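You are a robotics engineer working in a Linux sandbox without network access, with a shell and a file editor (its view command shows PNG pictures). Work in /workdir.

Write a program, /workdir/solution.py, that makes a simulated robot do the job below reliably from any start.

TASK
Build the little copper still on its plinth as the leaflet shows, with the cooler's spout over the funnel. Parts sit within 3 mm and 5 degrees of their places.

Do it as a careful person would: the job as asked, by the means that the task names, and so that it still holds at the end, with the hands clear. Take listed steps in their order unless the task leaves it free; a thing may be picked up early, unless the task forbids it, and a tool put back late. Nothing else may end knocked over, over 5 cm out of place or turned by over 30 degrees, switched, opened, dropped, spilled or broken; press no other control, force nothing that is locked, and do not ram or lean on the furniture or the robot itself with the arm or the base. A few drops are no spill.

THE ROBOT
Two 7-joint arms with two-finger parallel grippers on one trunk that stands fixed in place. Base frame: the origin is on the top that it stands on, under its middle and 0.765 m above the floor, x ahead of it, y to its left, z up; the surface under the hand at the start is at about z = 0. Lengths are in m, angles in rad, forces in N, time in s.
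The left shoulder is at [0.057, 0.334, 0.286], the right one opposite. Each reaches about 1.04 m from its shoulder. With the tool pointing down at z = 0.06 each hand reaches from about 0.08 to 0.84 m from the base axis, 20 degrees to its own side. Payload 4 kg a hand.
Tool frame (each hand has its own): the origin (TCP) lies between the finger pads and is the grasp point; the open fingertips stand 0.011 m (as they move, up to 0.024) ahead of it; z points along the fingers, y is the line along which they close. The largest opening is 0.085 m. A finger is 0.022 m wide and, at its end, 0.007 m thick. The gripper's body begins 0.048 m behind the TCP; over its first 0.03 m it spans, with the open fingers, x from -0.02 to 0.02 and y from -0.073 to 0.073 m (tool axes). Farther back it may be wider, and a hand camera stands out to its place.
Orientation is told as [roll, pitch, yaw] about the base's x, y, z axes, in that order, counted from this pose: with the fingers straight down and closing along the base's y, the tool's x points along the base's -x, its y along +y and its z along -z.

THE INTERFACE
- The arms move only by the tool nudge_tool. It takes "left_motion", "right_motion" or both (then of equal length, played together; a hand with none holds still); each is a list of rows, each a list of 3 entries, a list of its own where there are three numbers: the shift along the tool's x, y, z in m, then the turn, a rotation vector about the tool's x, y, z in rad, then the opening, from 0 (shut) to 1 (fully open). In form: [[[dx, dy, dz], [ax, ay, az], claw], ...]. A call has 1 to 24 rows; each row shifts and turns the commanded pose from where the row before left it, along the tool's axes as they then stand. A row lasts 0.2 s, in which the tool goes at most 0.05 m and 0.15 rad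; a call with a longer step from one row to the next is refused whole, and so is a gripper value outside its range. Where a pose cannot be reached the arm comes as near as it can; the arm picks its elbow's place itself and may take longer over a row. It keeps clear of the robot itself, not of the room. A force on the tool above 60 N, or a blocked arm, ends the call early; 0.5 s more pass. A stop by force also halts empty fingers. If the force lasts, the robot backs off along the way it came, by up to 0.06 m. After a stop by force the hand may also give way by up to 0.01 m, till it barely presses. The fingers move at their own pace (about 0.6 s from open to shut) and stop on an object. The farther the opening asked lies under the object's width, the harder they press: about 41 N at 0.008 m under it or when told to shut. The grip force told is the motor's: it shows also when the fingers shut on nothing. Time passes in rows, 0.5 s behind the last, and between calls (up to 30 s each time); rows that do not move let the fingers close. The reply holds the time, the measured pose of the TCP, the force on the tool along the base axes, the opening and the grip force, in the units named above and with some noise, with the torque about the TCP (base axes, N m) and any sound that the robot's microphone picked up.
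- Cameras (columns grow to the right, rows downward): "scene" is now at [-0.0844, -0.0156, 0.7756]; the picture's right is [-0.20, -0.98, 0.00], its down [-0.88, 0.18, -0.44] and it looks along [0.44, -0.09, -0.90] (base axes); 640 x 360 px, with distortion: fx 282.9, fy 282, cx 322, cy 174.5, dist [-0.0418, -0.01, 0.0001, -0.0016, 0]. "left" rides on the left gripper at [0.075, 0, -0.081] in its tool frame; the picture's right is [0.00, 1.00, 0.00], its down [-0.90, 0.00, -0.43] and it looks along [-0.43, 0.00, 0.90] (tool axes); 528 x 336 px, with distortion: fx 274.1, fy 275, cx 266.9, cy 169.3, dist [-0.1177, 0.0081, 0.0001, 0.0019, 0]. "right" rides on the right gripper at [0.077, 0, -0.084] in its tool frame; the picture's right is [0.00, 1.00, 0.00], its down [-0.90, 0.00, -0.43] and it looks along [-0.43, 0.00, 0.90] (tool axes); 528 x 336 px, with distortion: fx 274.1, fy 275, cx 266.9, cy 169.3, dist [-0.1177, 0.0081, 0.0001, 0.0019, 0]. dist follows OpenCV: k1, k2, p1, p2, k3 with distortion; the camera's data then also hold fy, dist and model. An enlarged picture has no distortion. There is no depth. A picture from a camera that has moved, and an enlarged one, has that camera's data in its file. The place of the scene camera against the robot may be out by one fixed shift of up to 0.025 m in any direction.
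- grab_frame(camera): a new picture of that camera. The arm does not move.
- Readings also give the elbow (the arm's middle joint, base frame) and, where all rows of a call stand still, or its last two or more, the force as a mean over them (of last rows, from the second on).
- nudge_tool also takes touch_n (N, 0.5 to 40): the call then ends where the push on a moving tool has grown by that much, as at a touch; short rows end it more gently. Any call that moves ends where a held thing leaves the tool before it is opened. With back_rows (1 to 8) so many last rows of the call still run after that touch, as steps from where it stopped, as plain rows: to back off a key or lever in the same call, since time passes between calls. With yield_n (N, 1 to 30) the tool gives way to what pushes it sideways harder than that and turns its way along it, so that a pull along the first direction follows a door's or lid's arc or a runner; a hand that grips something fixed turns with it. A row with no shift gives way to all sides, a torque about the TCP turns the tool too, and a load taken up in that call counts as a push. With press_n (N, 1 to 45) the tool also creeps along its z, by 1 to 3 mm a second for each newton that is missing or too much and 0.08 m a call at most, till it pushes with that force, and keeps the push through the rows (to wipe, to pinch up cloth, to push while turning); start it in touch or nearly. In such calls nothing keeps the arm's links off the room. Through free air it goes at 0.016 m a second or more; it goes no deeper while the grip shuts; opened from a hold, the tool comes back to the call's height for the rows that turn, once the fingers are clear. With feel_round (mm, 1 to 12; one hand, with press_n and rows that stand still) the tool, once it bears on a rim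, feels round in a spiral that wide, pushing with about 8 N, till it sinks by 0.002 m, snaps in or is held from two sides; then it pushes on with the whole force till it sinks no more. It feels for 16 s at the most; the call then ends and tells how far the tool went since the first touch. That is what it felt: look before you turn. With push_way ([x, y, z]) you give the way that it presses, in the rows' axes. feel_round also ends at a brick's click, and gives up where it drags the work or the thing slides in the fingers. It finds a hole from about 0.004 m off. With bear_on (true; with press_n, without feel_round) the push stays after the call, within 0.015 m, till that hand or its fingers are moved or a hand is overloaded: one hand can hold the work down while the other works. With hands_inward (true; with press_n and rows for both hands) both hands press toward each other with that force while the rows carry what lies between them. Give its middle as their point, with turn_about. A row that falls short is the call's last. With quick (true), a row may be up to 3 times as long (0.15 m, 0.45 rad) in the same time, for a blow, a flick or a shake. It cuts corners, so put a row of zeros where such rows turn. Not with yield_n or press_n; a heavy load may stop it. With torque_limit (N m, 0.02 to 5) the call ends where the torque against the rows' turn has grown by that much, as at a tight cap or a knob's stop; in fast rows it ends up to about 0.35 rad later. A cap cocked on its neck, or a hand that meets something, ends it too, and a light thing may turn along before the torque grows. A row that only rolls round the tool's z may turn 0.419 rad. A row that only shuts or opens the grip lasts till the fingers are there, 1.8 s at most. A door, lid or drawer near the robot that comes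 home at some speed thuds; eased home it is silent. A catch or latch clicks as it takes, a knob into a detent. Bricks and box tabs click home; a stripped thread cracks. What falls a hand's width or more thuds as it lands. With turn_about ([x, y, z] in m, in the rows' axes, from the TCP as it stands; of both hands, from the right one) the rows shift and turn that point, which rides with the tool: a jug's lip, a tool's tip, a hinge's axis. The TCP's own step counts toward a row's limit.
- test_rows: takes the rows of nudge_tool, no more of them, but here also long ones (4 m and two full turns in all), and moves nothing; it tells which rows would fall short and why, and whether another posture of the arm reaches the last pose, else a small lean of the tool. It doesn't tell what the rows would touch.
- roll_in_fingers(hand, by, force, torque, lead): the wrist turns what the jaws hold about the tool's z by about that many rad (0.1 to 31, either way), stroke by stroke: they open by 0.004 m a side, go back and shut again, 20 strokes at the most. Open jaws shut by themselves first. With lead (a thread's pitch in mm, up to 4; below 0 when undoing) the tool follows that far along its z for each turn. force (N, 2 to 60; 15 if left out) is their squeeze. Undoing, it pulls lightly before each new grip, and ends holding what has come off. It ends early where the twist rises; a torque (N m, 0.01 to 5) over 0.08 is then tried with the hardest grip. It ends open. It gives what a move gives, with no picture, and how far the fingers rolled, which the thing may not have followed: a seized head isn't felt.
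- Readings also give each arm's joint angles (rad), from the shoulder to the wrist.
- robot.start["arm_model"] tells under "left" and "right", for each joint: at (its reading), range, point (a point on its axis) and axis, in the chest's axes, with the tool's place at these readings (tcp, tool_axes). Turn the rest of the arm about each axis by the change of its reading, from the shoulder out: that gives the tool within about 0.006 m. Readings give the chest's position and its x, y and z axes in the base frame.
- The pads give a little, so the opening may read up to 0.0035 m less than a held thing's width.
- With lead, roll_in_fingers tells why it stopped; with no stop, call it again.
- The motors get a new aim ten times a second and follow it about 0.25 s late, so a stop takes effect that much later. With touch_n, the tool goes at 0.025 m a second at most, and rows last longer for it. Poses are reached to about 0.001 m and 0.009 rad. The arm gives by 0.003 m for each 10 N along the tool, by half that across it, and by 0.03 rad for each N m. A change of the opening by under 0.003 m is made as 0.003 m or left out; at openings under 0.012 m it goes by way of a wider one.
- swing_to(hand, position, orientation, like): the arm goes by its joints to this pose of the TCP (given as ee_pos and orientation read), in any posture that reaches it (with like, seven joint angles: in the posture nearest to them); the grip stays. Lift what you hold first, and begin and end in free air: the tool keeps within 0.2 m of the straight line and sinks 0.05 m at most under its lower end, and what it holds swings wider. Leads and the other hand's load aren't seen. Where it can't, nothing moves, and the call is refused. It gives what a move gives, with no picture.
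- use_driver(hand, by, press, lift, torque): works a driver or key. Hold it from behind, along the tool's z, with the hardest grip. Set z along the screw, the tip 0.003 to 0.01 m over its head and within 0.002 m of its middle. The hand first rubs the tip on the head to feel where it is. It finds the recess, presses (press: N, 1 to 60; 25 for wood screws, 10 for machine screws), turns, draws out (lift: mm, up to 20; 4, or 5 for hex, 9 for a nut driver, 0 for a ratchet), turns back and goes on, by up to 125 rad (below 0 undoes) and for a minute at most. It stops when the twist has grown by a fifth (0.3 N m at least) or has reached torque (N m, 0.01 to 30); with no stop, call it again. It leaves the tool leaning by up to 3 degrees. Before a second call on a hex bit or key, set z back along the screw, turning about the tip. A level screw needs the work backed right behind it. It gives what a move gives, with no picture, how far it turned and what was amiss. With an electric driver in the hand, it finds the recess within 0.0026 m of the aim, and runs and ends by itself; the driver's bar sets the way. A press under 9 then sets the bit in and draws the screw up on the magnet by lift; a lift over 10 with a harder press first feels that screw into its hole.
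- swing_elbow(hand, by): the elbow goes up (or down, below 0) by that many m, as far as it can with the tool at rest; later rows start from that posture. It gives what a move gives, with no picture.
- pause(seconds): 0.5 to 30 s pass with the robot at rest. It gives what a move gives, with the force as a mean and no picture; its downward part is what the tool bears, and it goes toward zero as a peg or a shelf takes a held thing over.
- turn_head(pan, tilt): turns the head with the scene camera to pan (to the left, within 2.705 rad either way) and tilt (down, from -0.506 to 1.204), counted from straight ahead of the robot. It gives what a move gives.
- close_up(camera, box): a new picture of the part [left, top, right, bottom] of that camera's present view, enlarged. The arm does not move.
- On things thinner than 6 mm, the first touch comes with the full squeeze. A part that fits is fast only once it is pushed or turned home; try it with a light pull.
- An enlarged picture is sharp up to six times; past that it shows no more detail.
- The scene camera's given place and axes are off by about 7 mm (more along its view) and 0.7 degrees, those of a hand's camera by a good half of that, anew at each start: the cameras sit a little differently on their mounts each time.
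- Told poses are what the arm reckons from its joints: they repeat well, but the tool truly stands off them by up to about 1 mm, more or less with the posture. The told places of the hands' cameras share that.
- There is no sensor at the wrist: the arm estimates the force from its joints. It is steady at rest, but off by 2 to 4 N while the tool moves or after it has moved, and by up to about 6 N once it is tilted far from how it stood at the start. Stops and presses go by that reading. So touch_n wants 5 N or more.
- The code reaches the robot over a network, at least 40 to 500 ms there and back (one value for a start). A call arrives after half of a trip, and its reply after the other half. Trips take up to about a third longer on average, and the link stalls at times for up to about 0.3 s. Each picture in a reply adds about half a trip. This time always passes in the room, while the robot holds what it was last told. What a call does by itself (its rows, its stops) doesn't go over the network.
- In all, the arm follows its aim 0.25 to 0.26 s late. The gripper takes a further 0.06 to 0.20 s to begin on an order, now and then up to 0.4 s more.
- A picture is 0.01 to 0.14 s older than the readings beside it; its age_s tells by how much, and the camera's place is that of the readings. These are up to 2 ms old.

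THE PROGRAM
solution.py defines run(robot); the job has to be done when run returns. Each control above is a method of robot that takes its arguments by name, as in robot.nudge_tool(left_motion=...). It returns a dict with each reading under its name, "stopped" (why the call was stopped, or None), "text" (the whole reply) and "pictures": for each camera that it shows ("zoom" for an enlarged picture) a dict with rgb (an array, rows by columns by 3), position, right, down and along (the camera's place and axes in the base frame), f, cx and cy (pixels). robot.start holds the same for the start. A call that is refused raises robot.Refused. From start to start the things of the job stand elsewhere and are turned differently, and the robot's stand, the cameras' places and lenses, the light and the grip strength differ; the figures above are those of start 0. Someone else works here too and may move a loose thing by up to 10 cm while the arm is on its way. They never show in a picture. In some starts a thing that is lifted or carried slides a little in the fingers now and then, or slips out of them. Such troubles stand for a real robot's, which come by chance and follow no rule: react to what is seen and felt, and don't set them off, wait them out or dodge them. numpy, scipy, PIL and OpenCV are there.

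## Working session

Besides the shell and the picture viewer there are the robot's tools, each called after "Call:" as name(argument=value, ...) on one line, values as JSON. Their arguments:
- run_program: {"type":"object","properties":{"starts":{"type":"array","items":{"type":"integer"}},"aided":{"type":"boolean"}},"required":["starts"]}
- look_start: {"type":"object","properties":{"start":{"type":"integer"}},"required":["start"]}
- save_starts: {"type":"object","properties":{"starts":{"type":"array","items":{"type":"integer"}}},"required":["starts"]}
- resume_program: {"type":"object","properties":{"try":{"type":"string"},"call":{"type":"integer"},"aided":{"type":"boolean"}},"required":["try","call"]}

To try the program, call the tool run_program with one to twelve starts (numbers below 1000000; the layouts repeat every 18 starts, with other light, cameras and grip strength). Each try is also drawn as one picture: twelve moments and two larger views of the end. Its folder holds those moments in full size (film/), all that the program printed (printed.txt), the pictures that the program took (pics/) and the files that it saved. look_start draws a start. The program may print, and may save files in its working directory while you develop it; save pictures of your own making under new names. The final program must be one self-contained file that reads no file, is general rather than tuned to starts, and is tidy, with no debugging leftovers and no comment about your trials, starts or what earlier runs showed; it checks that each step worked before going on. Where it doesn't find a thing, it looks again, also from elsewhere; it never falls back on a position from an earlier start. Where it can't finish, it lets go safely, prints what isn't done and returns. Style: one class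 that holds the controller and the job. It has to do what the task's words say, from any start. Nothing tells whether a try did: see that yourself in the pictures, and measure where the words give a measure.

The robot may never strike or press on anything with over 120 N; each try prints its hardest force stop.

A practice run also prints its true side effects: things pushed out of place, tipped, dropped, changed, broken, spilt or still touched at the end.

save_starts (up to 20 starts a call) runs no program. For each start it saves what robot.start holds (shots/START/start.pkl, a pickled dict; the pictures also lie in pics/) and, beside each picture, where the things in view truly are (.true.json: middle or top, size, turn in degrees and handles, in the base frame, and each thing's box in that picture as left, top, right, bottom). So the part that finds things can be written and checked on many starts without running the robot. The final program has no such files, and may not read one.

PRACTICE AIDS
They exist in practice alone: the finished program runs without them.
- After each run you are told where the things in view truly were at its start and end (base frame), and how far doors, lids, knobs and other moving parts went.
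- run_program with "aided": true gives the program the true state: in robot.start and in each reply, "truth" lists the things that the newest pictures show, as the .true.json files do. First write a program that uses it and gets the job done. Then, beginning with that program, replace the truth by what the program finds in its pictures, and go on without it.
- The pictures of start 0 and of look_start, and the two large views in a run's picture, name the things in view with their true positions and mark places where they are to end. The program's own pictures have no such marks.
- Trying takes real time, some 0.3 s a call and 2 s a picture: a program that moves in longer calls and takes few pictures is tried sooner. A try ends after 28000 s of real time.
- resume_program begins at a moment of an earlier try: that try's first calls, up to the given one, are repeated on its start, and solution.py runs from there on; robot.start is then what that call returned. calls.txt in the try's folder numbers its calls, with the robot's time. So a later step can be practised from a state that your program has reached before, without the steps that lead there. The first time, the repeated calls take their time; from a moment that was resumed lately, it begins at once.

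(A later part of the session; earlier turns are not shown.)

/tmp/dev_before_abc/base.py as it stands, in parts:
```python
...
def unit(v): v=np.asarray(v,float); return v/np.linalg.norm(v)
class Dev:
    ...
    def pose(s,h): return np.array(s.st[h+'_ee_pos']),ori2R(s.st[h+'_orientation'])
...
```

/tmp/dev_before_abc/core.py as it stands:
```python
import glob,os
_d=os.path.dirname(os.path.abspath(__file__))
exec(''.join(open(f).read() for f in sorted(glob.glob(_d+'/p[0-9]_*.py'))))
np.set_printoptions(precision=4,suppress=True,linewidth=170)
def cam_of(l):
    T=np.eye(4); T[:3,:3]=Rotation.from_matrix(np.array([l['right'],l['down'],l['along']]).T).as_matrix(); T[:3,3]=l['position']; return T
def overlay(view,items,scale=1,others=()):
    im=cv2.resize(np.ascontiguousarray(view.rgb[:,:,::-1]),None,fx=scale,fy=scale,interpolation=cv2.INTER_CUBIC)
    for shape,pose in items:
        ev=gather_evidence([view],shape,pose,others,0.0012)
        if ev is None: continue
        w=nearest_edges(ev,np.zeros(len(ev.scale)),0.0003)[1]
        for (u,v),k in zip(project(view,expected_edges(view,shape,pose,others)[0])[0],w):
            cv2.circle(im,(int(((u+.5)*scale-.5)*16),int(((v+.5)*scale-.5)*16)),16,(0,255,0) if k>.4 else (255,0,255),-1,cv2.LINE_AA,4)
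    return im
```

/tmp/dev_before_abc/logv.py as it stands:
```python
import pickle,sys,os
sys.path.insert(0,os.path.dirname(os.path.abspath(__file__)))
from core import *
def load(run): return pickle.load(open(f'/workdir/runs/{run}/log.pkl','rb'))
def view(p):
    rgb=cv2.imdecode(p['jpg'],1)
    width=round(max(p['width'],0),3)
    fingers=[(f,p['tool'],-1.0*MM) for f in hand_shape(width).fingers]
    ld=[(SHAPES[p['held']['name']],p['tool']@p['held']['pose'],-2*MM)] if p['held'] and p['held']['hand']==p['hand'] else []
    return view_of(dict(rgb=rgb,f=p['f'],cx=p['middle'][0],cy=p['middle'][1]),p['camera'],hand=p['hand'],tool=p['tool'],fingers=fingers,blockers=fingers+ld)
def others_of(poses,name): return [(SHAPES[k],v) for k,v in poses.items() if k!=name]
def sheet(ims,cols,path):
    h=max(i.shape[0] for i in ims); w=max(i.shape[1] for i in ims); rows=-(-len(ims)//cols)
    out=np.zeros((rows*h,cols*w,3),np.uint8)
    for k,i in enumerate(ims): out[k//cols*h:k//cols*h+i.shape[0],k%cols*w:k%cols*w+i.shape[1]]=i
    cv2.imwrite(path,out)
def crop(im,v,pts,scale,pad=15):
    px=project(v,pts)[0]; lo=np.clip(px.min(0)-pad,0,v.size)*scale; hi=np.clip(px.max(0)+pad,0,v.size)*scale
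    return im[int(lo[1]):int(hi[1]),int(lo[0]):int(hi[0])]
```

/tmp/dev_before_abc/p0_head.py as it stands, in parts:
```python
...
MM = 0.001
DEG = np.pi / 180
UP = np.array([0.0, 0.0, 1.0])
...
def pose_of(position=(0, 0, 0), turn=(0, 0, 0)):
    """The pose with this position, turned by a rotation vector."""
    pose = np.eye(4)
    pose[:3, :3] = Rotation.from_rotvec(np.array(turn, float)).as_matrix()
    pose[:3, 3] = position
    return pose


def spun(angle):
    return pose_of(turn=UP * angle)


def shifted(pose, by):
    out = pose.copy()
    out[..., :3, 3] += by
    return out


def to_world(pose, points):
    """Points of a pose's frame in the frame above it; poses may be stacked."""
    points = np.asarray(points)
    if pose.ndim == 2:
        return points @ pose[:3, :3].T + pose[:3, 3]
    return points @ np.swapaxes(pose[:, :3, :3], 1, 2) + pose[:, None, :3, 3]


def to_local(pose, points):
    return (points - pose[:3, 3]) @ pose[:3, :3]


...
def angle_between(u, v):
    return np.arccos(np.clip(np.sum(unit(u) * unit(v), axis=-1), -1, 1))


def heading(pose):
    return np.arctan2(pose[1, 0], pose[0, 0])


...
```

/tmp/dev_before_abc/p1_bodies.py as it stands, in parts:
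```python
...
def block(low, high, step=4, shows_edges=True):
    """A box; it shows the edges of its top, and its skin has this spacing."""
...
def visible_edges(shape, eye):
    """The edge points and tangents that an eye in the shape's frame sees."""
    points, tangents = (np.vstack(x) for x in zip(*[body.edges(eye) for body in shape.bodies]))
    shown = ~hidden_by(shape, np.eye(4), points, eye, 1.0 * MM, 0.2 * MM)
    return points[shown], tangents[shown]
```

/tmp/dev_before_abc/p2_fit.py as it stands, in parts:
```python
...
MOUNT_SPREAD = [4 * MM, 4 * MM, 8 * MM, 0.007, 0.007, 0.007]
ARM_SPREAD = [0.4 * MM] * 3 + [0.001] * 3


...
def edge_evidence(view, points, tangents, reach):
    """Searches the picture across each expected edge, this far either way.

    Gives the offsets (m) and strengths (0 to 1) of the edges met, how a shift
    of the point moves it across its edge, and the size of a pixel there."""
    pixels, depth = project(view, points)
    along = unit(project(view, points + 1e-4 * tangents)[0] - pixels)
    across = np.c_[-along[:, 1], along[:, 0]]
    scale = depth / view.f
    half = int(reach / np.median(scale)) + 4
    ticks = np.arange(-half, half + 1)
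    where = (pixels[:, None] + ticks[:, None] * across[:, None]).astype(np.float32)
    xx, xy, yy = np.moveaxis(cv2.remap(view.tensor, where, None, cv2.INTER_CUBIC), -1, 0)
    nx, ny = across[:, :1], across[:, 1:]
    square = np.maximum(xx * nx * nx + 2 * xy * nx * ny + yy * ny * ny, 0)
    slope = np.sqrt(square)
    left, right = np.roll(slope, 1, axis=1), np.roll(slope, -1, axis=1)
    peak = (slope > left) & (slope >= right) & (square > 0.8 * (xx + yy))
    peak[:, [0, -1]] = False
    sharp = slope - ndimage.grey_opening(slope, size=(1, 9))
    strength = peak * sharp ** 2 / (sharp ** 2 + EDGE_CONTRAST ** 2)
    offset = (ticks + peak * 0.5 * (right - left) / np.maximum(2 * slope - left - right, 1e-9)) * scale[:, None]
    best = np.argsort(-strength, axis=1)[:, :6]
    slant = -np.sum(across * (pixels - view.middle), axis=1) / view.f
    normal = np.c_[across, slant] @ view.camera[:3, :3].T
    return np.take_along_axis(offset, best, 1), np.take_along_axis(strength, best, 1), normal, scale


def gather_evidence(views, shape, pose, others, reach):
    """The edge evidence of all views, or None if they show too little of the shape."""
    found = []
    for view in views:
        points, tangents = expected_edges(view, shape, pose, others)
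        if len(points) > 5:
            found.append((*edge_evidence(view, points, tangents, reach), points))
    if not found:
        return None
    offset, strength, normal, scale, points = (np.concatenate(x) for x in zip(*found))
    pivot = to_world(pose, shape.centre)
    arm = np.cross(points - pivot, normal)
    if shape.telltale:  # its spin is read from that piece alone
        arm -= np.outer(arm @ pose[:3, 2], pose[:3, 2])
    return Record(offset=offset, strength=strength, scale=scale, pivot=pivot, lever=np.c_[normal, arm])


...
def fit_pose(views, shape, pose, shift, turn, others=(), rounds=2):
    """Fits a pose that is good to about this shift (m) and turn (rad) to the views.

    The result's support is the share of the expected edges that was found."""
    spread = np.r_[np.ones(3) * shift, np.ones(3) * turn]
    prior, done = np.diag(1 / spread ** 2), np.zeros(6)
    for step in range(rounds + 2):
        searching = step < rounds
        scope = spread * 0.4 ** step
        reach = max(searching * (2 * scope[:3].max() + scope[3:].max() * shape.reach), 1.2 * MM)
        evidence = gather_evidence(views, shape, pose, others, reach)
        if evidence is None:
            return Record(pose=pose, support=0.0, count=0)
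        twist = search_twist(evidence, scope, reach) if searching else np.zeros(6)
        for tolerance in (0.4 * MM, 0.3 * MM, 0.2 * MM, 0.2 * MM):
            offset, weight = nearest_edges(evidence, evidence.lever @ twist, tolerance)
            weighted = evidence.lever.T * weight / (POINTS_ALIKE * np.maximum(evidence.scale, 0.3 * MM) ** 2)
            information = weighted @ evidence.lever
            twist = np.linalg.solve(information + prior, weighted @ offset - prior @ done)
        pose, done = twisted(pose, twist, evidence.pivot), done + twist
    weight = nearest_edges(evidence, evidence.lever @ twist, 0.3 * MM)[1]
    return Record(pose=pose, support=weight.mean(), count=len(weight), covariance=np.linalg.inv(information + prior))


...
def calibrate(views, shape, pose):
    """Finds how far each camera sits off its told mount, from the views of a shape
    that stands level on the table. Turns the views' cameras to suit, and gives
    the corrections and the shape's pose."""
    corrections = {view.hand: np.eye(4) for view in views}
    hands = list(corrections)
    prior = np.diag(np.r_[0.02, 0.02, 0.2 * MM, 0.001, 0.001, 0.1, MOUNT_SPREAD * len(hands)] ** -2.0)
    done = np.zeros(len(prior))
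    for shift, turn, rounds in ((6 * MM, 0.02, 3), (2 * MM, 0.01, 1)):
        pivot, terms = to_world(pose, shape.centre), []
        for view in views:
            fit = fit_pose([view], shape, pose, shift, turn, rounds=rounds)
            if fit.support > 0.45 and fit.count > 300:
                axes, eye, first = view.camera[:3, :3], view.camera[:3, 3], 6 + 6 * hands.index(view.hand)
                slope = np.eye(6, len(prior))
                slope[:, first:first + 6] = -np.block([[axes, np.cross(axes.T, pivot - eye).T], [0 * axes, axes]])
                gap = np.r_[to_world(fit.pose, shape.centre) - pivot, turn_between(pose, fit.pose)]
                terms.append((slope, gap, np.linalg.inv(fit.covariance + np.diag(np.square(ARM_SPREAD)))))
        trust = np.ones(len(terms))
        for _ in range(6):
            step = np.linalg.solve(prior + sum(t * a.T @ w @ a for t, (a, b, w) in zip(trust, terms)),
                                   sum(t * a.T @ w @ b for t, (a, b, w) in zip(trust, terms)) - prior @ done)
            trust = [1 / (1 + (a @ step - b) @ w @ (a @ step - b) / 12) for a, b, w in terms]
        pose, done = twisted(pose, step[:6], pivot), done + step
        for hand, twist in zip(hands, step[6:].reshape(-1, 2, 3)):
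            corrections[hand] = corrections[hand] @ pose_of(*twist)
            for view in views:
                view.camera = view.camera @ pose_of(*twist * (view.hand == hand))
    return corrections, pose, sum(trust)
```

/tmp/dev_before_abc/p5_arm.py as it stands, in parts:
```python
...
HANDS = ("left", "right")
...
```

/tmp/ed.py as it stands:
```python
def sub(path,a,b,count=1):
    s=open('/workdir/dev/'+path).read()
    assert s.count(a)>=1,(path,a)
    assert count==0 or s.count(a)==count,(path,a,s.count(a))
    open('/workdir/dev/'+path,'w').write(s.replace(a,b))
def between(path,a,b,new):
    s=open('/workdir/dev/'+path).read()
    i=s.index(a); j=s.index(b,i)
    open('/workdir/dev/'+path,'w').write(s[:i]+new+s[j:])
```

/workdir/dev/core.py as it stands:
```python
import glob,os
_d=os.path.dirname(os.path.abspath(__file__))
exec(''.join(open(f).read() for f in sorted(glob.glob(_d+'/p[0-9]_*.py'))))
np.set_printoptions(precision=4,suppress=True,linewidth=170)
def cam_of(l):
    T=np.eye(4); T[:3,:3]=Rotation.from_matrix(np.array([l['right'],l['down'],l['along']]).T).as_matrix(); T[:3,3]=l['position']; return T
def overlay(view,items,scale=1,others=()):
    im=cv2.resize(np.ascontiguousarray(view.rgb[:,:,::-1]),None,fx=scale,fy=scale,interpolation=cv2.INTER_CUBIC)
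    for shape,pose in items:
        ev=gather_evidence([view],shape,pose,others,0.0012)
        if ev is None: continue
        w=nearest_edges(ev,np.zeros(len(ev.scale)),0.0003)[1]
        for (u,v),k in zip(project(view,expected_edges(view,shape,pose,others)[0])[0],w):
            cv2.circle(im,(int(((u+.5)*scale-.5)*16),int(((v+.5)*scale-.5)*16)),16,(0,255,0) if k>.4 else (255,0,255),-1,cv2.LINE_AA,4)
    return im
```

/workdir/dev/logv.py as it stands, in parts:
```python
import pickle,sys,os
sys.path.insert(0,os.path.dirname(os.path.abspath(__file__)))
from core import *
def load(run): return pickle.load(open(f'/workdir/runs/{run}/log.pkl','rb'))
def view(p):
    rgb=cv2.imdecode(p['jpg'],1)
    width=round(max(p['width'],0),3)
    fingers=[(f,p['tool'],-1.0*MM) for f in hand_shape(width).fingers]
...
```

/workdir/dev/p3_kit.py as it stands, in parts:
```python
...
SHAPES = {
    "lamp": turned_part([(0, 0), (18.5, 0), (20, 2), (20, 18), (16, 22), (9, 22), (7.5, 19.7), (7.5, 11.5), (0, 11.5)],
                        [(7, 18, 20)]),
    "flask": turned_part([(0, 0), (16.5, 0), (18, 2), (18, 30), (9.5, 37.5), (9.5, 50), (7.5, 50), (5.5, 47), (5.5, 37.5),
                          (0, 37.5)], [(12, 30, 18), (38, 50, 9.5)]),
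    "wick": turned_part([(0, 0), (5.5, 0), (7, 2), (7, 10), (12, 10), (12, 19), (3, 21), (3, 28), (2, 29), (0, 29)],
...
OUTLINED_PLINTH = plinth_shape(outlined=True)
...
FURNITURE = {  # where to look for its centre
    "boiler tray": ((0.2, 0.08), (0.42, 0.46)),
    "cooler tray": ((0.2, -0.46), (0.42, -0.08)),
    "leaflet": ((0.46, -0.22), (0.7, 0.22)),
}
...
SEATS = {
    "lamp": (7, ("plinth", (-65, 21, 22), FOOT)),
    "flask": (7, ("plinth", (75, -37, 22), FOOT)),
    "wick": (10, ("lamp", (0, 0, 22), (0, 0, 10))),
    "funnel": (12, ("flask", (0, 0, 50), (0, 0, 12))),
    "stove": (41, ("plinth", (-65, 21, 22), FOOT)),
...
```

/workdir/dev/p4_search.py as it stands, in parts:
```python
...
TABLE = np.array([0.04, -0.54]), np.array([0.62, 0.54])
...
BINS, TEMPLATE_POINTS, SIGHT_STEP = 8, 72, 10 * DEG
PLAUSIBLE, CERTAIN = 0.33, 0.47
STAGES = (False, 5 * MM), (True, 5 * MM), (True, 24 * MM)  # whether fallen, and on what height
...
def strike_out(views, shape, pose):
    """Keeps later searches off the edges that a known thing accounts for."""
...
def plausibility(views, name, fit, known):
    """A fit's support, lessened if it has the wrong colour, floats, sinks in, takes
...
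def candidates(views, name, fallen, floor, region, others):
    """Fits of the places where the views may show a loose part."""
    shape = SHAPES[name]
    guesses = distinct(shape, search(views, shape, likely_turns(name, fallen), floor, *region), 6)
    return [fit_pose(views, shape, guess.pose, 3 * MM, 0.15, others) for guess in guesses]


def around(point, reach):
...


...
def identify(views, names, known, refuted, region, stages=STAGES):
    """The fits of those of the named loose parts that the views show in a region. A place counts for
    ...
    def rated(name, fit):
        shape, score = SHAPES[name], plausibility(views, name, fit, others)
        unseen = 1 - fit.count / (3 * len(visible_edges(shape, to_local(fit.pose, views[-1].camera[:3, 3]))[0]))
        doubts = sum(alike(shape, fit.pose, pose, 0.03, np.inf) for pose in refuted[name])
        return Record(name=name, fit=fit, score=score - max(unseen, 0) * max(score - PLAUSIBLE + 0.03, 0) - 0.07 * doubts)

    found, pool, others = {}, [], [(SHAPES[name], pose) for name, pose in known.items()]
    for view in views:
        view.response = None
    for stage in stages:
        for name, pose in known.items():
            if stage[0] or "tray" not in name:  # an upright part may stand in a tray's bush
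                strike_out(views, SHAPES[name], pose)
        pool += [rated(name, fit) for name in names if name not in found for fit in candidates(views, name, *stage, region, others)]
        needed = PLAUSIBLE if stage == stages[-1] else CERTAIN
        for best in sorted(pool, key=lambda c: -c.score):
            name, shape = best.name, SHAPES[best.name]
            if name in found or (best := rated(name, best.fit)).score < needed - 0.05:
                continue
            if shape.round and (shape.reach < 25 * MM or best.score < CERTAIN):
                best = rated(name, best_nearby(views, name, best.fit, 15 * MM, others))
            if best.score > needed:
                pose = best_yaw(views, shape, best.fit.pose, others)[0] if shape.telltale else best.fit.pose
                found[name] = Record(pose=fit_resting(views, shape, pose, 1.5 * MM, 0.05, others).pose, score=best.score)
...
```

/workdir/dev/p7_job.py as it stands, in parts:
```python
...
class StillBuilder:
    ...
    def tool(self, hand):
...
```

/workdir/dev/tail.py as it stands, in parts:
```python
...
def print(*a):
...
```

```bash
cd /workdir; export OMP_NUM_THREADS=1 OPENBLAS_NUM_THREADS=1; cat > /tmp/e1.py <<'E'
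import sys; sys.path.insert(0,'/tmp')
from ed import *
sub('p2_fit.py','''ARM_SPREAD = [0.4 * MM] * 3 + [0.001] * 3
''','''ARM_SPREAD, ARM_OFFSET = [0.4 * MM] * 3 + [0.001] * 3, [0.7 * MM] * 3  # from view to view, and common to an arm's views
''')
sub('p2_fit.py','0.1, MOUNT_SPREAD * len(hands)]','0.1, (MOUNT_SPREAD + ARM_OFFSET) * len(hands)]')
sub('p2_fit.py','6 + 6 * hands.index','6 + 9 * hands.index')
sub('p2_fit.py','''slope[:, first:first + 6] = -np.block([[axes, np.cross(axes.T, pivot - eye).T], [0 * axes, axes]])''',
'''slope[:, first:first + 9] = -np.block([[axes, np.cross(axes.T, pivot - eye).T, np.eye(3)], [0 * axes, axes, 0 * axes]])''')
sub('p2_fit.py','''        for hand, twist in zip(hands, step[6:].reshape(-1, 2, 3)):
            corrections[hand] = corrections[hand] @ pose_of(*twist)
            for view in views:
                view.camera = view.camera @ pose_of(*twist * (view.hand == hand))
''','''        for hand, (*twist, offset) in zip(hands, step[6:].reshape(-1, 3, 3)):
            corrections[hand] = corrections[hand] @ pose_of(*twist)
            for view in views:
                if view.hand == hand:
                    view.camera = shifted(view.camera @ pose_of(*twist), offset)
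''')
E
python /tmp/e1.py; cat > /tmp/q11.py <<'E'
import sys,re,time,glob; sys.path.insert(0,'/workdir/dev')
from logv import *
import core
LEFT='wick stove boiler seal column basket thermometer'.split(); RIGHT=[n for n in SEATS if n not in LEFT and n!='lamp']
def sup(views,full):
    return [np.mean([fit_pose([v for v in views[:14] if v.hand==h],SHAPES[n],full[n],MM,0.02,others_of(full,n),rounds=1).support for n in names]) for h,names in (('left',LEFT),('right',RIGHT))]
for run in sys.argv[1:]:
    L=load(run); 
    full=[p['poses'] for p in L['pics'] if len(p['poses'])==19 and not p['built']][-1]
    views=[view({**p,'camera':p['tool']@L['mount'][p['hand']]}) for p in L['pics'][:20]]
    a=sup(views,full)
    views=[view({**p,'camera':p['tool']@L['told'][p['hand']]}) for p in L['pics'][:20]]
    c,P,t=calibrate(views,SHAPES['plinth'],full['plinth'])
    off=[(v.camera-v.tool@L['told'][v.hand]@c[v.hand])[:3,3]*1000 for v in (views[0],views[7])]
    print(run,'old',np.round(a,3),'new',np.round(sup(views,full),3),'trust %.1f'%t,'offs',*np.round(off,1),'dmount',*[np.round((L['told'][h]@c[h]-L['mount'][h])[:3,3]*1000,1) for h in HANDS],flush=True)
E
(python /tmp/q11.py 023_start22 023_start18 023_start23 021_start11 022_start14 022_start0 > /tmp/f1.txt 2>&1 &); python /tmp/q11.py 023_start19 023_start20 023_start21 022_start12 022_start1 022_start9; sleep 8; cat /tmp/f1.txt
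```

```text
023_start19 old [0.635 0.633] new [0.666 0.647] trust 12.5 offs [0.4 0.3 0. ] [-0.4 -0.3  0.2] dmount [ 0.4  0.3 -0. ] [0.2 0.3 0.2]
023_start20 old [0.676 0.628] new [0.67  0.636] trust 11.6 offs [-0.1  0.3  0.2] [ 0.1 -0.3  0.2] dmount [ 0.3 -0.2  0.2] [ 0.2 -0.1  0.2]
023_start21 old [0.619 0.634] new [0.613 0.637] trust 13.1 offs [-0.2  0.1  0.2] [ 0.2 -0.1  0.1] dmount [ 0.1 -0.2  0.2] [ 0.1 -0.1  0.1]
022_start12 old [0.675 0.528] new [0.676 0.523] trust 11.4 offs [0.2 0.2 0.1] [-0.2 -0.2  0.1] dmount [0.2 0.2 0.1] [ 0.2 -0.1  0.2]
022_start1 old [0.661 0.598] new [0.646 0.608] trust 12.2 offs [ 0.3 -0.7  0.1] [-0.3  0.7  0.2] dmount [-0.9  0.5  0.3] [-0.6  0.2  0.4]
022_start9 old [0.498 0.629] new [0.551 0.636] trust 11.0 offs [ 0.7 -0.2  0. ] [-0.7  0.2  0.3] dmount [-0.4  1.   0. ] [-0.2  0.3  0.3]
023_start22 old [0.423 0.53 ] new [0.472 0.529] trust 10.8 offs [ 0.7  0.3 -0. ] [-0.7 -0.3  0.5] dmount [0.3 1.2 0. ] [-0.1  0.3  0.5]
023_start18 old [0.681 0.587] new [0.689 0.601] trust 12.4 offs [-0.3  0.2  0.2] [ 0.3 -0.2  0.2] dmount [ 0.1 -0.2  0.2] [ 0.1 -0.1  0.3]
023_start23 old [0.656 0.555] new [0.672 0.562] trust 12.1 offs [0.6 0.2 0. ] [-0.6 -0.2  0.3] dmount [ 0.1  0.4 -0. ] [0.3 0.6 0.4]
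021_start11 old [0.659 0.583] new [0.665 0.616] trust 11.6 offs [0.5 0.1 0.1] [-0.5 -0.1  0.1] dmount [-0.   0.3  0.1] [0.2 0.4 0.1]
022_start14 old [0.581 0.588] new [0.586 0.597] trust 12.2 offs [-0.4 -0.2  0.2] [0.4 0.2 0.4] dmount [-0.4 -0.3  0.3] [-0.3 -0.3  0.5]
022_start0 old [0.652 0.599] new [0.669 0.587] trust 12.5 offs [0.3 0.1 0.3] [-0.3 -0.1  0.2] dmount [-0.   0.1  0.3] [0.2 0.2 0.3]
```

```bash
cd /workdir; export OMP_NUM_THREADS=1 OPENBLAS_NUM_THREADS=1; cat > /tmp/e1.py <<'E'
import sys; sys.path.insert(0,'/tmp')
from ed import *
sub('p2_fit.py','''    of the point moves it across its edge, and the size of a pixel there."""''','''    of the point moves it across its edge, the size of a pixel there, and the
    point's share of its bit of the picture, which is small where points crowd."""''')
sub('p2_fit.py','''    return np.take_along_axis(offset, best, 1), np.take_along_axis(strength, best, 1), normal, scale
''','''    share = 1 / cKDTree(pixels).query_ball_point(pixels, 1 * MM / scale, return_length=True)
    return np.take_along_axis(offset, best, 1), np.take_along_axis(strength, best, 1), normal, scale, share
''')
sub('p2_fit.py','offset, strength, normal, scale, points = ','offset, strength, normal, scale, share, points = ')
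sub('p2_fit.py','scale=scale, pivot=pivot','scale=scale, share=share, pivot=pivot')
sub('p2_fit.py','return Record(pose=pose, support=0.0, count=0)','return Record(pose=pose, support=0.0, count=0, extent=0)')
sub('p2_fit.py','''    return Record(pose=pose, support=weight.mean(), count=len(weight), covariance=np.linalg.inv(information + prior))''',
'''    return Record(pose=pose, support=np.average(weight, weights=evidence.share), count=len(weight),
                  extent=evidence.share.sum(), covariance=np.linalg.inv(information + prior))''')
sub('p4_search.py','unseen = 1 - fit.count / (3 * len(','unseen = 1 - fit.extent / (2.3 * len(')
sub('p4_search.py','''                strike_out(views, SHAPES[name], pose)
        pool''','''                strike_out(views, OUTLINED_PLINTH if name == "plinth" else SHAPES[name], pose)
        pool''')
E
python /tmp/e1.py; cat > /tmp/idu.py <<'E'
import sys; sys.path.insert(0,'/workdir/dev')
from logv import *
from collections import defaultdict
import time
for run in sys.argv[1:]:
    L=load(run); t0=time.time()
    full=[p['poses'] for p in L['pics'] if len(p['poses'])==19 and not p['built']][-1]
    views=[view({**p,'camera':p['tool']@L['told'][p['hand']]}) for p in L['pics'][:20]]
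    c,P,t=calibrate(views,SHAPES['plinth'],full['plinth']); views=views[:14]
    known={k:full[k] for k in FURNITURE}; known['plinth']=P
    f=identify(views,list(SEATS),known,defaultdict(list),TABLE)
    out=[]
    for n in SEATS:
        if n not in f: out.append(n+' MISSING'); continue
        e=np.linalg.norm(to_world(f[n].pose,SHAPES[n].centre)-to_world(full[n],SHAPES[n].centre))*1000
        dt=angle_between(f[n].pose[:3,2],full[n][:3,2])/DEG
        out.append('%s %.2f'%(n[:4],f[n].score)+(' !e%.0f/t%.0f'%(e,dt) if e>5 or abs(dt)>5 else ''))
    print(run,'%.0fs'%(time.time()-t0),' '.join(out),flush=True)
E
(timeout 560 python /tmp/idu.py 023_start22 023_start18 023_start23 021_start11 > /tmp/f1.txt 2>&1 &); timeout 560 python /tmp/idu.py 023_start21 023_start20 022_start12 022_start9; sleep 8; cat /tmp/f1.txt
```

```text
023_start21 113s lamp 0.64 !e135/t0 flas 0.66 wick 0.60 funn 0.71 stov 0.46 !e347/t82 pede 0.64 boil 0.63 tub 0.67 seal 0.59 coil 0.50 colu 0.59 bask 0.51 head 0.67 pipe 0.56 ther 0.63
023_start20 76s lamp 0.73 !e205/t25 flas 0.66 wick 0.70 funn 0.73 stov 0.64 pede 0.63 boil 0.57 tub 0.64 seal 0.72 coil 0.48 colu 0.73 bask 0.67 head 0.66 pipe 0.56 ther 0.61
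022_start12 124s lamp 0.69 !e154/t0 flas 0.45 wick 0.71 funn 0.58 stov 0.54 pede 0.53 boil 0.60 tub 0.53 seal 0.70 coil 0.45 colu 0.73 bask 0.62 head 0.52 pipe 0.48 ther 0.74
022_start9 109s lamp 0.54 !e274/t0 flas 0.66 wick 0.62 funn 0.72 stov 0.46 pede 0.68 boil 0.55 tub 0.61 seal 0.53 coil 0.50 colu 0.59 bask 0.51 head 0.66 pipe 0.52 ther 0.64
023_start22 249s lamp 0.55 !e180/t0 flas 0.58 wick 0.46 funn 0.60 stov 0.41 pede 0.49 boil 0.49 tub 0.49 !e20/t0 seal 0.46 !e0/t180 coil MISSING colu 0.49 bask 0.46 !e464/t164 head 0.55 pipe 0.51 ther 0.56 !e3/t13
023_start18 109s lamp 0.77 !e163/t0 flas 0.57 wick 0.68 funn 0.70 stov 0.58 pede 0.62 boil 0.60 tub 0.62 seal 0.72 coil 0.35 colu 0.78 bask 0.67 head 0.53 pipe 0.55 ther 0.73
```

```bash
cd /workdir; export OMP_NUM_THREADS=1 OPENBLAS_NUM_THREADS=1; cat > /tmp/e1.py <<'E'
import sys; sys.path.insert(0,'/tmp')
from ed import *
sub('p2_fit.py','''    of the point moves it across its edge, the size of a pixel there, and the
    point's share of its bit of the picture, which is small where points crowd."""''','''    of the point moves it across its edge, and the size of a pixel there."""''')
sub('p2_fit.py','''    share = 1 / cKDTree(pixels).query_ball_point(pixels, 1 * MM / scale, return_length=True)
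    return np.take_along_axis(offset, best, 1), np.take_along_axis(strength, best, 1), normal, scale, share
''','''    return np.take_along_axis(offset, best, 1), np.take_along_axis(strength, best, 1), normal, scale
''')
sub('p2_fit.py','reach), points))','reach), shares(points, view.camera[:3, 3]), points))')
sub('p2_fit.py','''def gather_evidence(''','''def shares(points, eye):
    """Weights for edge points, small where an eye sees them crowded together."""
    seen = unit(points - eye) * np.linalg.norm(points[0] - eye)
    return 1 / cKDTree(seen).query_ball_point(seen, 1 * MM, return_length=True)


def gather_evidence(''')
sub('p4_search.py','''        unseen = 1 - fit.extent / (2.3 * len(visible_edges(shape, to_local(fit.pose, views[-1].camera[:3, 3]))[0]))
''','''        eye = to_local(fit.pose, views[-1].camera[:3, 3])
        unseen = 1 - fit.extent / (3 * shares(visible_edges(shape, eye)[0], eye).sum())
''')
E
python /tmp/e1.py; cat > /tmp/q12.py <<'E'
import sys; sys.path.insert(0,'/workdir/dev')
from logv import *
import core
from collections import defaultdict
run=sys.argv[1]
L=load(run)
full=[p['poses'] for p in L['pics'] if len(p['poses'])==19 and not p['built']][-1]
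full['lamp']=next(p['poses'] for p in L['pics'] if len(p['poses'])>=17)['lamp']
views=[view({**p,'camera':p['tool']@L['told'][p['hand']]}) for p in L['pics'][:20]]
c,P,t=calibrate(views,SHAPES['plinth'],full['plinth']); views=views[:14]
known={k:full[k] for k in FURNITURE}; known['plinth']=P
oth=[(SHAPES[k],p) for k,p in known.items()]
for n in SEATS:
    f=fit_pose(views,SHAPES[n],full[n],2*MM,0.05,oth); eye=to_local(f.pose, views[-1].camera[:3, 3])
    print(n,'sup %.2f pl %.2f ext %.0f views %.1f'%(f.support,plausibility(views,n,f,oth),f.extent,f.extent/shares(visible_edges(SHAPES[n], eye)[0], eye).sum()),np.round(full[n][:3,3],3),'tilt %.0f'%(angle_between(full[n][:3,2],UP)/DEG))
_c=core.candidates
def cand(views,name,fallen,floor,region,others):
    r=_c(views,name,fallen,floor,region,others)
    if name in sys.argv[2:]: print('   ',name,fallen,'%.3f'%floor,' '.join('%.2f/%.0f e%.0f t%.0f'%(f.support,f.extent,np.linalg.norm(to_world(f.pose,SHAPES[name].centre)-to_world(full[name],SHAPES[name].centre))*1000,angle_between(f.pose[:3,2],UP)/DEG) for f in r))
    return r
core.candidates=cand
f=identify(views,list(SEATS),known,defaultdict(list),TABLE)
for n,x in f.items(): print(n,'%.2f'%x.score,np.round(x.pose[:3,3],3),'e%.0f'%(np.linalg.norm(to_world(x.pose,SHAPES[n].centre)-to_world(full[n],SHAPES[n].centre))*1000),'t%.0f'%(angle_between(x.pose[:3,2],UP)/DEG))
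E
(timeout 560 python /tmp/q12.py 023_start22 tub coil basket > /tmp/f1.txt 2>&1 &); timeout 560 python /tmp/q12.py 023_start21 stove; sleep 100; cat /tmp/f1.txt
```

```text
lamp sup 0.64 pl 0.64 ext 951 views 4.4 [0.217 0.126 0.008] tilt 0
flask sup 0.66 pl 0.66 ext 547 views 3.5 [ 0.145 -0.238  0.018] tilt 90
wick sup 0.58 pl 0.58 ext 368 views 3.6 [0.194 0.213 0.008] tilt 0
funnel sup 0.70 pl 0.70 ext 590 views 3.7 [ 0.188 -0.318  0.008] tilt 0
stove sup 0.65 pl 0.64 ext 135 views 0.7 [0.208 0.009 0.037] tilt 81
pedestal sup 0.63 pl 0.63 ext 1019 views 3.2 [ 0.203 -0.434  0.017] tilt 82
boiler sup 0.63 pl 0.63 ext 1873 views 4.8 [0.448 0.297 0.008] tilt 0
tub sup 0.74 pl 0.74 ext 1840 views 5.3 [ 0.352 -0.297  0.008] tilt 0
seal sup 0.59 pl 0.59 ext 1742 views 6.4 [0.297 0.307 0.008] tilt 0
coil sup 0.60 pl 0.60 ext 2152 views 4.8 [ 0.27  -0.322  0.007] tilt 0
column sup 0.60 pl 0.59 ext 1624 views 5.0 [0.297 0.159 0.008] tilt 0
basket sup 0.52 pl 0.52 ext 1765 views 6.3 [0.366 0.191 0.008] tilt 0
head sup 0.67 pl 0.67 ext 1093 views 4.7 [ 0.236 -0.24   0.008] tilt 0
pipe sup 0.56 pl 0.56 ext 1082 views 3.5 [ 0.413 -0.329  0.008] tilt 0
thermometer sup 0.63 pl 0.63 ext 299 views 3.6 [0.172 0.271 0.008] tilt 0
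    stove False 0.005 0.66/1770 e351 t0 0.36/1184 e189 t5 0.46/1462 e347 t14 0.66/1764 e351 t0 0.65/1749 e351 t0 0.28/1616 e177 t24
    stove True 0.000 0.46/1454 e347 t14 0.19/1436 e357 t23 0.27/1272 e346 t74
    stove True 0.005 0.46/1452 e347 t14 0.48/87 e560 t94 0.14/125 e609 t91 0.00/0 e407 t75 0.28/199 e549 t94 0.26/509 e285 t61
    stove True 0.000 0.46/1454 e347 t14 0.19/1439 e357 t24 0.26/1265 e347 t75
    stove True 0.000 0.46/1454 e347 t14 0.19/1436 e357 t23 0.25/1267 e347 t75
    stove True 0.024 0.00/0 e347 t90 0.00/0 e404 t75 0.26/96 e608 t44 0.18/671 e318 t58 0.18/722 e350 t58 0.21/774 e485 t33
    stove True 0.000 0.46/1454 e347 t14 0.19/1439 e357 t24 0.26/1265 e347 t75
funnel 0.71 [ 0.188 -0.318  0.008] e0 t0
tub 0.67 [ 0.352 -0.298  0.008] e0 t0
head 0.67 [ 0.236 -0.241  0.008] e0 t0
lamp 0.64 [0.217 0.126 0.008] e0 t0
boiler 0.63 [0.448 0.297 0.008] e0 t0
thermometer 0.63 [0.171 0.271 0.008] e0 t0
column 0.59 [0.297 0.159 0.008] e0 t0
seal 0.59 [0.297 0.307 0.008] e0 t0
wick 0.60 [0.194 0.213 0.008] e0 t0
pipe 0.56 [ 0.413 -0.329  0.008] e0 t0
basket 0.52 [0.366 0.191 0.008] e0 t0
coil 0.50 [ 0.27  -0.322  0.007] e0 t0
flask 0.66 [ 0.145 -0.239  0.018] e0 t90
pedestal 0.63 [ 0.203 -0.435  0.017] e0 t82
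stove 0.46 [0.201 0.35  0.007] e347 t14
021_start11 57s lamp 0.72 !e276/t0 flas 0.56 wick 0.69 funn 0.71 stov 0.57 pede 0.64 boil 0.65 tub 0.64 seal 0.64 coil 0.50 colu 0.68 bask 0.59 head 0.60 pipe 0.58 ther 0.69
```

```bash
cd /workdir; export OMP_NUM_THREADS=1 OPENBLAS_NUM_THREADS=1; grep -E "stove" runs/023_start21/log.txt | cut -c1-200 | head -20; sleep 45; tr -d '\0' < /tmp/f1.txt
```

```text
 115.8 c51 IDENT 15 -> {'funnel': ([0.188, -0.318, 0.008], 0.72), 'tub': ([0.352, -0.297, 0.008], 0.65), 'head': ([0.236, -0.24, 0.008], 0.65), 'lamp': ([0.217, 0.126, 0.008], 0.65), 'boiler': ([0.448
 162.4 c57  unmoved wick 0.66/122, stove 0.52/201, column 0.77/407, basket 0.68/277, thermometer 0.46/8
 346.2 c165  unmoved stove 0.03/39, column 0.73/406, basket 0.71/81, thermometer 0.82/93
 419.4 c221 PLAN stove right cost 1.8 w 58 open 74 lean 44>45 goal [297.16  18.91  21.94] real 772
 438.4 c228  loose stove sup 0.05 n 363 [ 1.84  1.91 -0.51] [-0.51 -1.38 -3.36] tilt 82.5 
 455.6 c236 PRINT the stove is not where it was
 556.8 c278  standing stove sup 0.07 n 1248 [ 0.3  -3.43  0.  ] [-0.34  0.17  0.01] 
 556.8 c278  seated stove 3 sup 0.07 n 1248 [ 0.3  -3.43  0.  ] [-0.34  0.17  0.01] False 
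 556.8 c278 IDENT 1 -> {'stove': ([0.201, 0.35, 0.007], 0.47)} real 900
 556.8 c278 PLAN stove left cost 0.8 w 58 open 74 lean 26>30 goal [296.92  18.84  21.99] real 900
 582.2 c286  loose stove sup 0.64 n 371 [ 0.67  0.39 -0.32] [ 0.59 -0.28  0.05] tilt 13.8 
 584.7 c289  loose stove sup 0.70 n 368 [-0.14 -0.04 -0.02] [ 0.11 -0.01  0.01] tilt 13.7 
 593.1 c296  held stove sup 0.85 n 324 [0.11 0.66 0.28] [ 0.15 -0.12 -0.09] 
 599.9 c301  held stove sup 0.73 n 336 [-0.06 -0.09  0.19] [ 0.05  0.15 -0.03] 
 608.2 c306  LOWER stove above -0.5 lateral [-0.03 -0.3 ] F [-0.3 -1.6  2.6] 
 611.9 c310  standing stove sup 0.76 n 370 [ 0.9   0.16 -0.03] [-0.1  -0.18 -0.  ] 
 611.9 c310  seated stove 1 sup 0.76 n 370 [ 0.9   0.16 -0.03] [-0.1  -0.18 -0.  ] True 
 689.4 c361  standing stove sup 0.66 n 319 [-0.47  0.3  -0.  ] [ 0.02 -0.16  0.  ] 
1127.5 c630  unmoved flask 0.68/224, funnel 0.69/334, stove 0.70/118, pedestal 0.55/340, boiler 0.70/472, tub 0.74/829, seal 0.68/275, coil 0.47/683, column 0.52/394, head 0.53/419, pipe 0.56/673, the
lamp sup 0.55 pl 0.55 ext 859 views 3.8 [0.206 0.11  0.008] tilt 0
flask sup 0.58 pl 0.58 ext 602 views 4.4 [ 0.159 -0.248  0.018] tilt 90
wick sup 0.46 pl 0.46 ext 370 views 3.5 [0.175 0.2   0.008] tilt 1
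funnel sup 0.60 pl 0.60 ext 501 views 3.1 [ 0.21  -0.414  0.008] tilt 0
stove sup 0.41 pl 0.41 ext 1399 views 4.8 [0.171 0.277 0.006] tilt 12
pedestal sup 0.53 pl 0.53 ext 1083 views 2.2 [ 0.161 -0.473  0.008] tilt 0
boiler sup 0.49 pl 0.49 ext 2120 views 5.2 [0.426 0.278 0.008] tilt 0
tub sup 0.54 pl 0.49 ext 1642 views 4.8 [ 0.331 -0.45   0.008] tilt 0
seal sup 0.46 pl 0.46 ext 2002 views 7.2 [0.3   0.246 0.017] tilt 180
coil sup 0.48 pl 0.48 ext 2125 views 4.7 [ 0.261 -0.345  0.007] tilt 0
column sup 0.49 pl 0.49 ext 1657 views 5.0 [0.298 0.109 0.008] tilt 0
basket sup 0.44 pl 0.44 ext 1622 views 5.8 [0.395 0.095 0.008] tilt 0
head sup 0.54 pl 0.54 ext 1249 views 5.2 [ 0.332 -0.303  0.008] tilt 0
pipe sup 0.51 pl 0.51 ext 922 views 3.1 [ 0.416 -0.379  0.008] tilt 0
thermometer sup 0.54 pl 0.54 ext 397 views 4.8 [0.271 0.18  0.008] tilt 13
    tub False 0.005 0.54/1641 e1 t0 0.48/1849 e28 t0 0.45/1802 e18 t3 0.32/1670 e20 t21 0.47/1840 e32 t1
    coil False 0.005 0.42/2153 e2 t1 0.20/2414 e594 t9 0.20/2381 e462 t15
    basket False 0.005 0.44/1621 e1 t2 0.35/1352 e464 t9 0.35/1467 e179 t3 0.33/1372 e464 t6 0.26/902 e190 t15
    basket True 0.007 0.44/1620 e1 t1 0.44/1614 e1 t1 0.31/807 e10 t131
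    coil True 0.005 0.42/2154 e2 t1 0.29/2247 e12 t178 0.19/2583 e594 t9 0.17/1825 e634 t160 0.20/2272 e460 t19
    basket True 0.005 0.47/851 e464 t164 0.44/1621 e1 t2 0.44/848 e462 t171 0.35/1467 e179 t3 0.33/641 e307 t146 0.29/623 e308 t149
    basket True 0.007 0.44/833 e464 t164 0.45/812 e460 t177 0.46/815 e465 t149 0.41/761 e464 t153 0.46/808 e461 t177 0.43/797 e467 t141
    basket True 0.007 0.44/1621 e1 t1 0.32/861 e10 t134 0.30/1549 e3 t20 0.25/869 e11 t135 0.44/1614 e1 t1
    basket True 0.007 0.44/1621 e1 t1 0.32/861 e10 t134 0.30/1549 e3 t20 0.25/869 e11 t135 0.44/1614 e1 t1
    coil True 0.024 0.33/2081 e7 t0 0.17/1825 e637 t159 0.12/782 e841 t107 0.20/1538 e634 t22
    basket True 0.024 0.41/813 e464 t163 0.33/823 e457 t169 0.35/1390 e464 t7 0.39/624 e304 t145 0.40/748 e297 t61 0.38/646 e298 t150
    basket True 0.007 0.44/833 e464 t164 0.45/812 e460 t177 0.46/815 e465 t149 0.41/761 e464 t153 0.46/808 e461 t177 0.43/797 e467 t141
    coil False 0.005 0.20/2381 e462 t15 0.13/494 e874 t36 0.00/0 e326 t26 0.27/548 e276 t25 0.08/721 e813 t21 0.16/182 e879 t30
    coil True 0.005 0.20/2272 e460 t19 0.24/529 e276 t25 0.18/628 e366 t140 0.16/602 e368 t18 0.15/502 e877 t131 0.11/722 e808 t168
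    coil True 0.024 0.12/782 e841 t107 0.16/1024 e265 t43 0.13/423 e849 t60 0.11/621 e814 t22 0.13/723 e361 t7 0.26/474 e295 t92
funnel 0.60 [ 0.209 -0.414  0.008] e1 t0
thermometer 0.56 [0.276 0.182 0.008] e3 t0
lamp 0.55 [0.206 0.11  0.008] e0 t0
head 0.54 [ 0.332 -0.304  0.008] e1 t0
pipe 0.51 [ 0.415 -0.38   0.008] e1 t0
column 0.49 [0.298 0.109 0.008] e1 t0
tub 0.49 [ 0.331 -0.45   0.008] e20 t0
boiler 0.49 [0.427 0.278 0.008] e1 t0
pedestal 0.47 [ 0.16  -0.473  0.008] e1 t0
flask 0.58 [ 0.159 -0.248  0.018] e1 t90
seal 0.46 [0.3   0.246 0.008] e0 t0
basket 0.46 [ 0.26  -0.343  0.058] e464 t164
stove 0.41 [0.171 0.277 0.006] e0 t12
wick 0.46 [0.176 0.2   0.008] e0 t0
```

```bash
cd /workdir; export OMP_NUM_THREADS=1 OPENBLAS_NUM_THREADS=1; cat > /tmp/e1.py <<'E'
import sys; sys.path.insert(0,'/tmp')
from ed import *
sub('p4_search.py','for best in sorted(pool, key=lambda c: -c.score):','for best in sorted(pool, key=lambda c: (BY_CHANCE - c.score) * c.fit.extent ** 0.5):')
sub('p4_search.py','PLAUSIBLE, CERTAIN = 0.33, 0.47','BY_CHANCE, PLAUSIBLE, CERTAIN = 0.2, 0.33, 0.47')
E
python /tmp/e1.py; sed -i "s/    views=\[view({\*\*p,'camera':p\['tool'\]@L\['told'\]/    full['lamp']=next(p['poses'] for p in L['pics'] if len(p['poses'])>=17)['lamp']\n&/" /tmp/idu.py
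(timeout 570 python /tmp/idu.py 023_start22 023_start18 023_start23 021_start11 > /tmp/f1.txt 2>&1 &); timeout 560 python /tmp/idu.py 023_start20 022_start12 022_start9 022_start14 020_start15; sleep 8; cat /tmp/f1.txt
```

```text
023_start20 78s lamp 0.74 flas 0.66 wick 0.70 funn 0.73 stov 0.64 pede 0.63 boil 0.56 tub 0.64 seal 0.72 coil 0.49 colu 0.73 bask 0.67 head 0.66 pipe 0.56 ther 0.61
022_start12 109s lamp 0.69 flas 0.45 wick 0.71 funn 0.58 stov 0.54 pede 0.53 boil 0.60 tub 0.53 seal 0.70 coil 0.46 colu 0.73 bask 0.62 head 0.51 pipe 0.48 ther 0.75
022_start9 88s lamp 0.54 flas 0.66 wick 0.62 funn 0.72 stov 0.46 pede 0.72 boil 0.54 tub 0.61 seal 0.53 coil 0.51 colu 0.59 bask 0.51 head 0.66 pipe 0.52 ther 0.64
022_start14 138s lamp 0.62 flas 0.54 wick 0.63 funn 0.69 stov 0.44 pede 0.58 boil 0.56 tub 0.62 seal 0.59 coil 0.56 colu 0.61 bask 0.46 head 0.55 pipe 0.58 ther 0.72
020_start15 82s lamp 0.66 flas 0.59 wick 0.67 funn 0.69 !e3/t10 stov 0.51 pede 0.59 boil 0.58 tub 0.56 seal 0.58 coil 0.47 colu 0.62 bask 0.53 head 0.54 pipe 0.55 ther 0.72
023_start22 183s lamp 0.55 flas 0.58 wick 0.46 funn 0.60 stov 0.41 pede 0.47 boil 0.49 tub 0.49 !e20/t0 seal 0.46 !e0/t180 coil 0.42 colu 0.49 bask 0.44 head 0.54 pipe 0.51 ther 0.56 !e3/t13
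023_start18 91s lamp 0.77 flas 0.57 wick 0.68 funn 0.70 stov 0.58 pede 0.63 boil 0.60 tub 0.62 seal 0.72 coil 0.36 colu 0.78 bask 0.67 head 0.53 pipe 0.55 ther 0.73
023_start23 75s lamp 0.68 flas 0.56 wick 0.68 funn 0.61 stov 0.57 pede 0.57 boil 0.58 tub 0.50 seal 0.69 coil 0.50 colu 0.67 bask 0.62 head 0.59 pipe 0.56 ther 0.78
021_start11 52s lamp 0.72 flas 0.56 wick 0.68 funn 0.71 stov 0.57 pede 0.64 boil 0.64 tub 0.64 seal 0.64 coil 0.50 colu 0.68 bask 0.59 head 0.60 pipe 0.58 ther 0.69
```

```bash
cd /workdir; export OMP_NUM_THREADS=1 OPENBLAS_NUM_THREADS=1; grep -h IDENT runs/023_start18/log.txt | head -1 | grep -o "'coil': [^)]*)"; cat > /tmp/q13.py <<'E'
import sys; sys.path.insert(0,'/workdir/dev')
from logv import *
import core
for run in sys.argv[1:]:
    L=load(run)
    full=[p['poses'] for p in L['pics'] if len(p['poses'])==19 and not p['built']][-1]
    views=[view({**p,'camera':p['tool']@L['told'][p['hand']]}) for p in L['pics'][:20]]
    c,P,t=calibrate(views,SHAPES['plinth'],full['plinth']); views=views[:14]
    oth=others_of(full,'coil'); S=SHAPES['coil']; Q=full['coil']
    r=[fit_pose(views,S,Q@spun(a*DEG),3*MM,0.15,oth) for a in range(0,360,45)]
    print(run,'yaw %.0f'%(heading(Q)/DEG),' '.join('%.2f/%.2f'%(f.support,plausibility(views,'coil',f,oth)) for f in r))
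    print('   ',' '.join('%.2f/%.2f e%.0f z%.0f t%.0f'%(f.support,plausibility(views,'coil',f,oth),np.linalg.norm((f.pose-Q)[:2,3])*1000,f.pose[2,3]*1000,angle_between(f.pose[:3,2],UP)/DEG) for f in candidates(views,'coil',False,5*MM,around(Q[:3,3],0.04),oth)),flush=True)
E
(python /tmp/q13.py 023_start18 023_start22 > /tmp/f1.txt 2>&1 &); python /tmp/q13.py 022_start12 020_start15; sleep 5; cat /tmp/f1.txt
```

```text
'coil': ([0.253, -0.256, 0.007], 0.41)
022_start12 yaw -92 0.54/0.54 0.49/0.49 0.46/0.45 0.43/0.41 0.41/0.29 0.45/0.45 0.48/0.48 0.50/0.50
    0.46/0.46 e1 z9 t0 0.25/0.21 e3 z13 t7 0.36/0.20 e1 z14 t0
020_start15 yaw -91 0.57/0.57 0.52/0.52 0.49/0.47 0.46/0.42 0.45/0.41 0.49/0.49 0.51/0.51 0.54/0.54
    0.48/0.47 e0 z10 t0
023_start18 yaw 169 0.59/0.59 0.55/0.55 0.51/0.49 0.48/0.43 0.44/0.37 0.48/0.48 0.53/0.53 0.56/0.56
    0.43/0.43 e1 z9 t1
023_start22 yaw 84 0.48/0.48 0.45/0.45 0.43/0.43 0.40/0.39 0.39/0.20 0.41/0.35 0.42/0.42 0.43/0.43
    0.42/0.42 e1 z5 t1 0.36/0.36 e3 z6 t3
```

```bash
cd /workdir; export OMP_NUM_THREADS=1 OPENBLAS_NUM_THREADS=1; cat > /tmp/e1.py <<'E'
import sys; sys.path.insert(0,'/tmp')
from ed import *
sub('p4_search.py','''    return [fit_pose(views, shape, guess.pose, 3 * MM, 0.15, others) for guess in guesses]
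''','''    spins = [spun(yaw * DEG) for yaw in ((0, 120, 240) if shape.telltale else (0,))]
    return [max((fit_pose(views, shape, guess.pose @ spin, 3 * MM, 0.15, others) for spin in spins), key=lambda fit: fit.support)
            for guess in guesses]
''')
E
python /tmp/e1.py; (timeout 400 python /tmp/idu.py 023_start22  > /tmp/f1.txt 2>&1 &); timeout 400 python /tmp/idu.py 023_start18 022_start12; cat /tmp/f1.txt
```

```text
023_start18 105s lamp 0.77 flas 0.57 wick 0.68 funn 0.70 stov 0.58 pede 0.63 boil 0.60 tub 0.62 seal 0.72 coil 0.56 colu 0.78 bask 0.67 head 0.53 pipe 0.55 ther 0.73
022_start12 120s lamp 0.69 flas 0.45 wick 0.71 funn 0.58 stov 0.54 pede 0.53 boil 0.60 tub 0.54 seal 0.70 coil 0.51 colu 0.73 bask 0.62 head 0.51 pipe 0.48 ther 0.75
```

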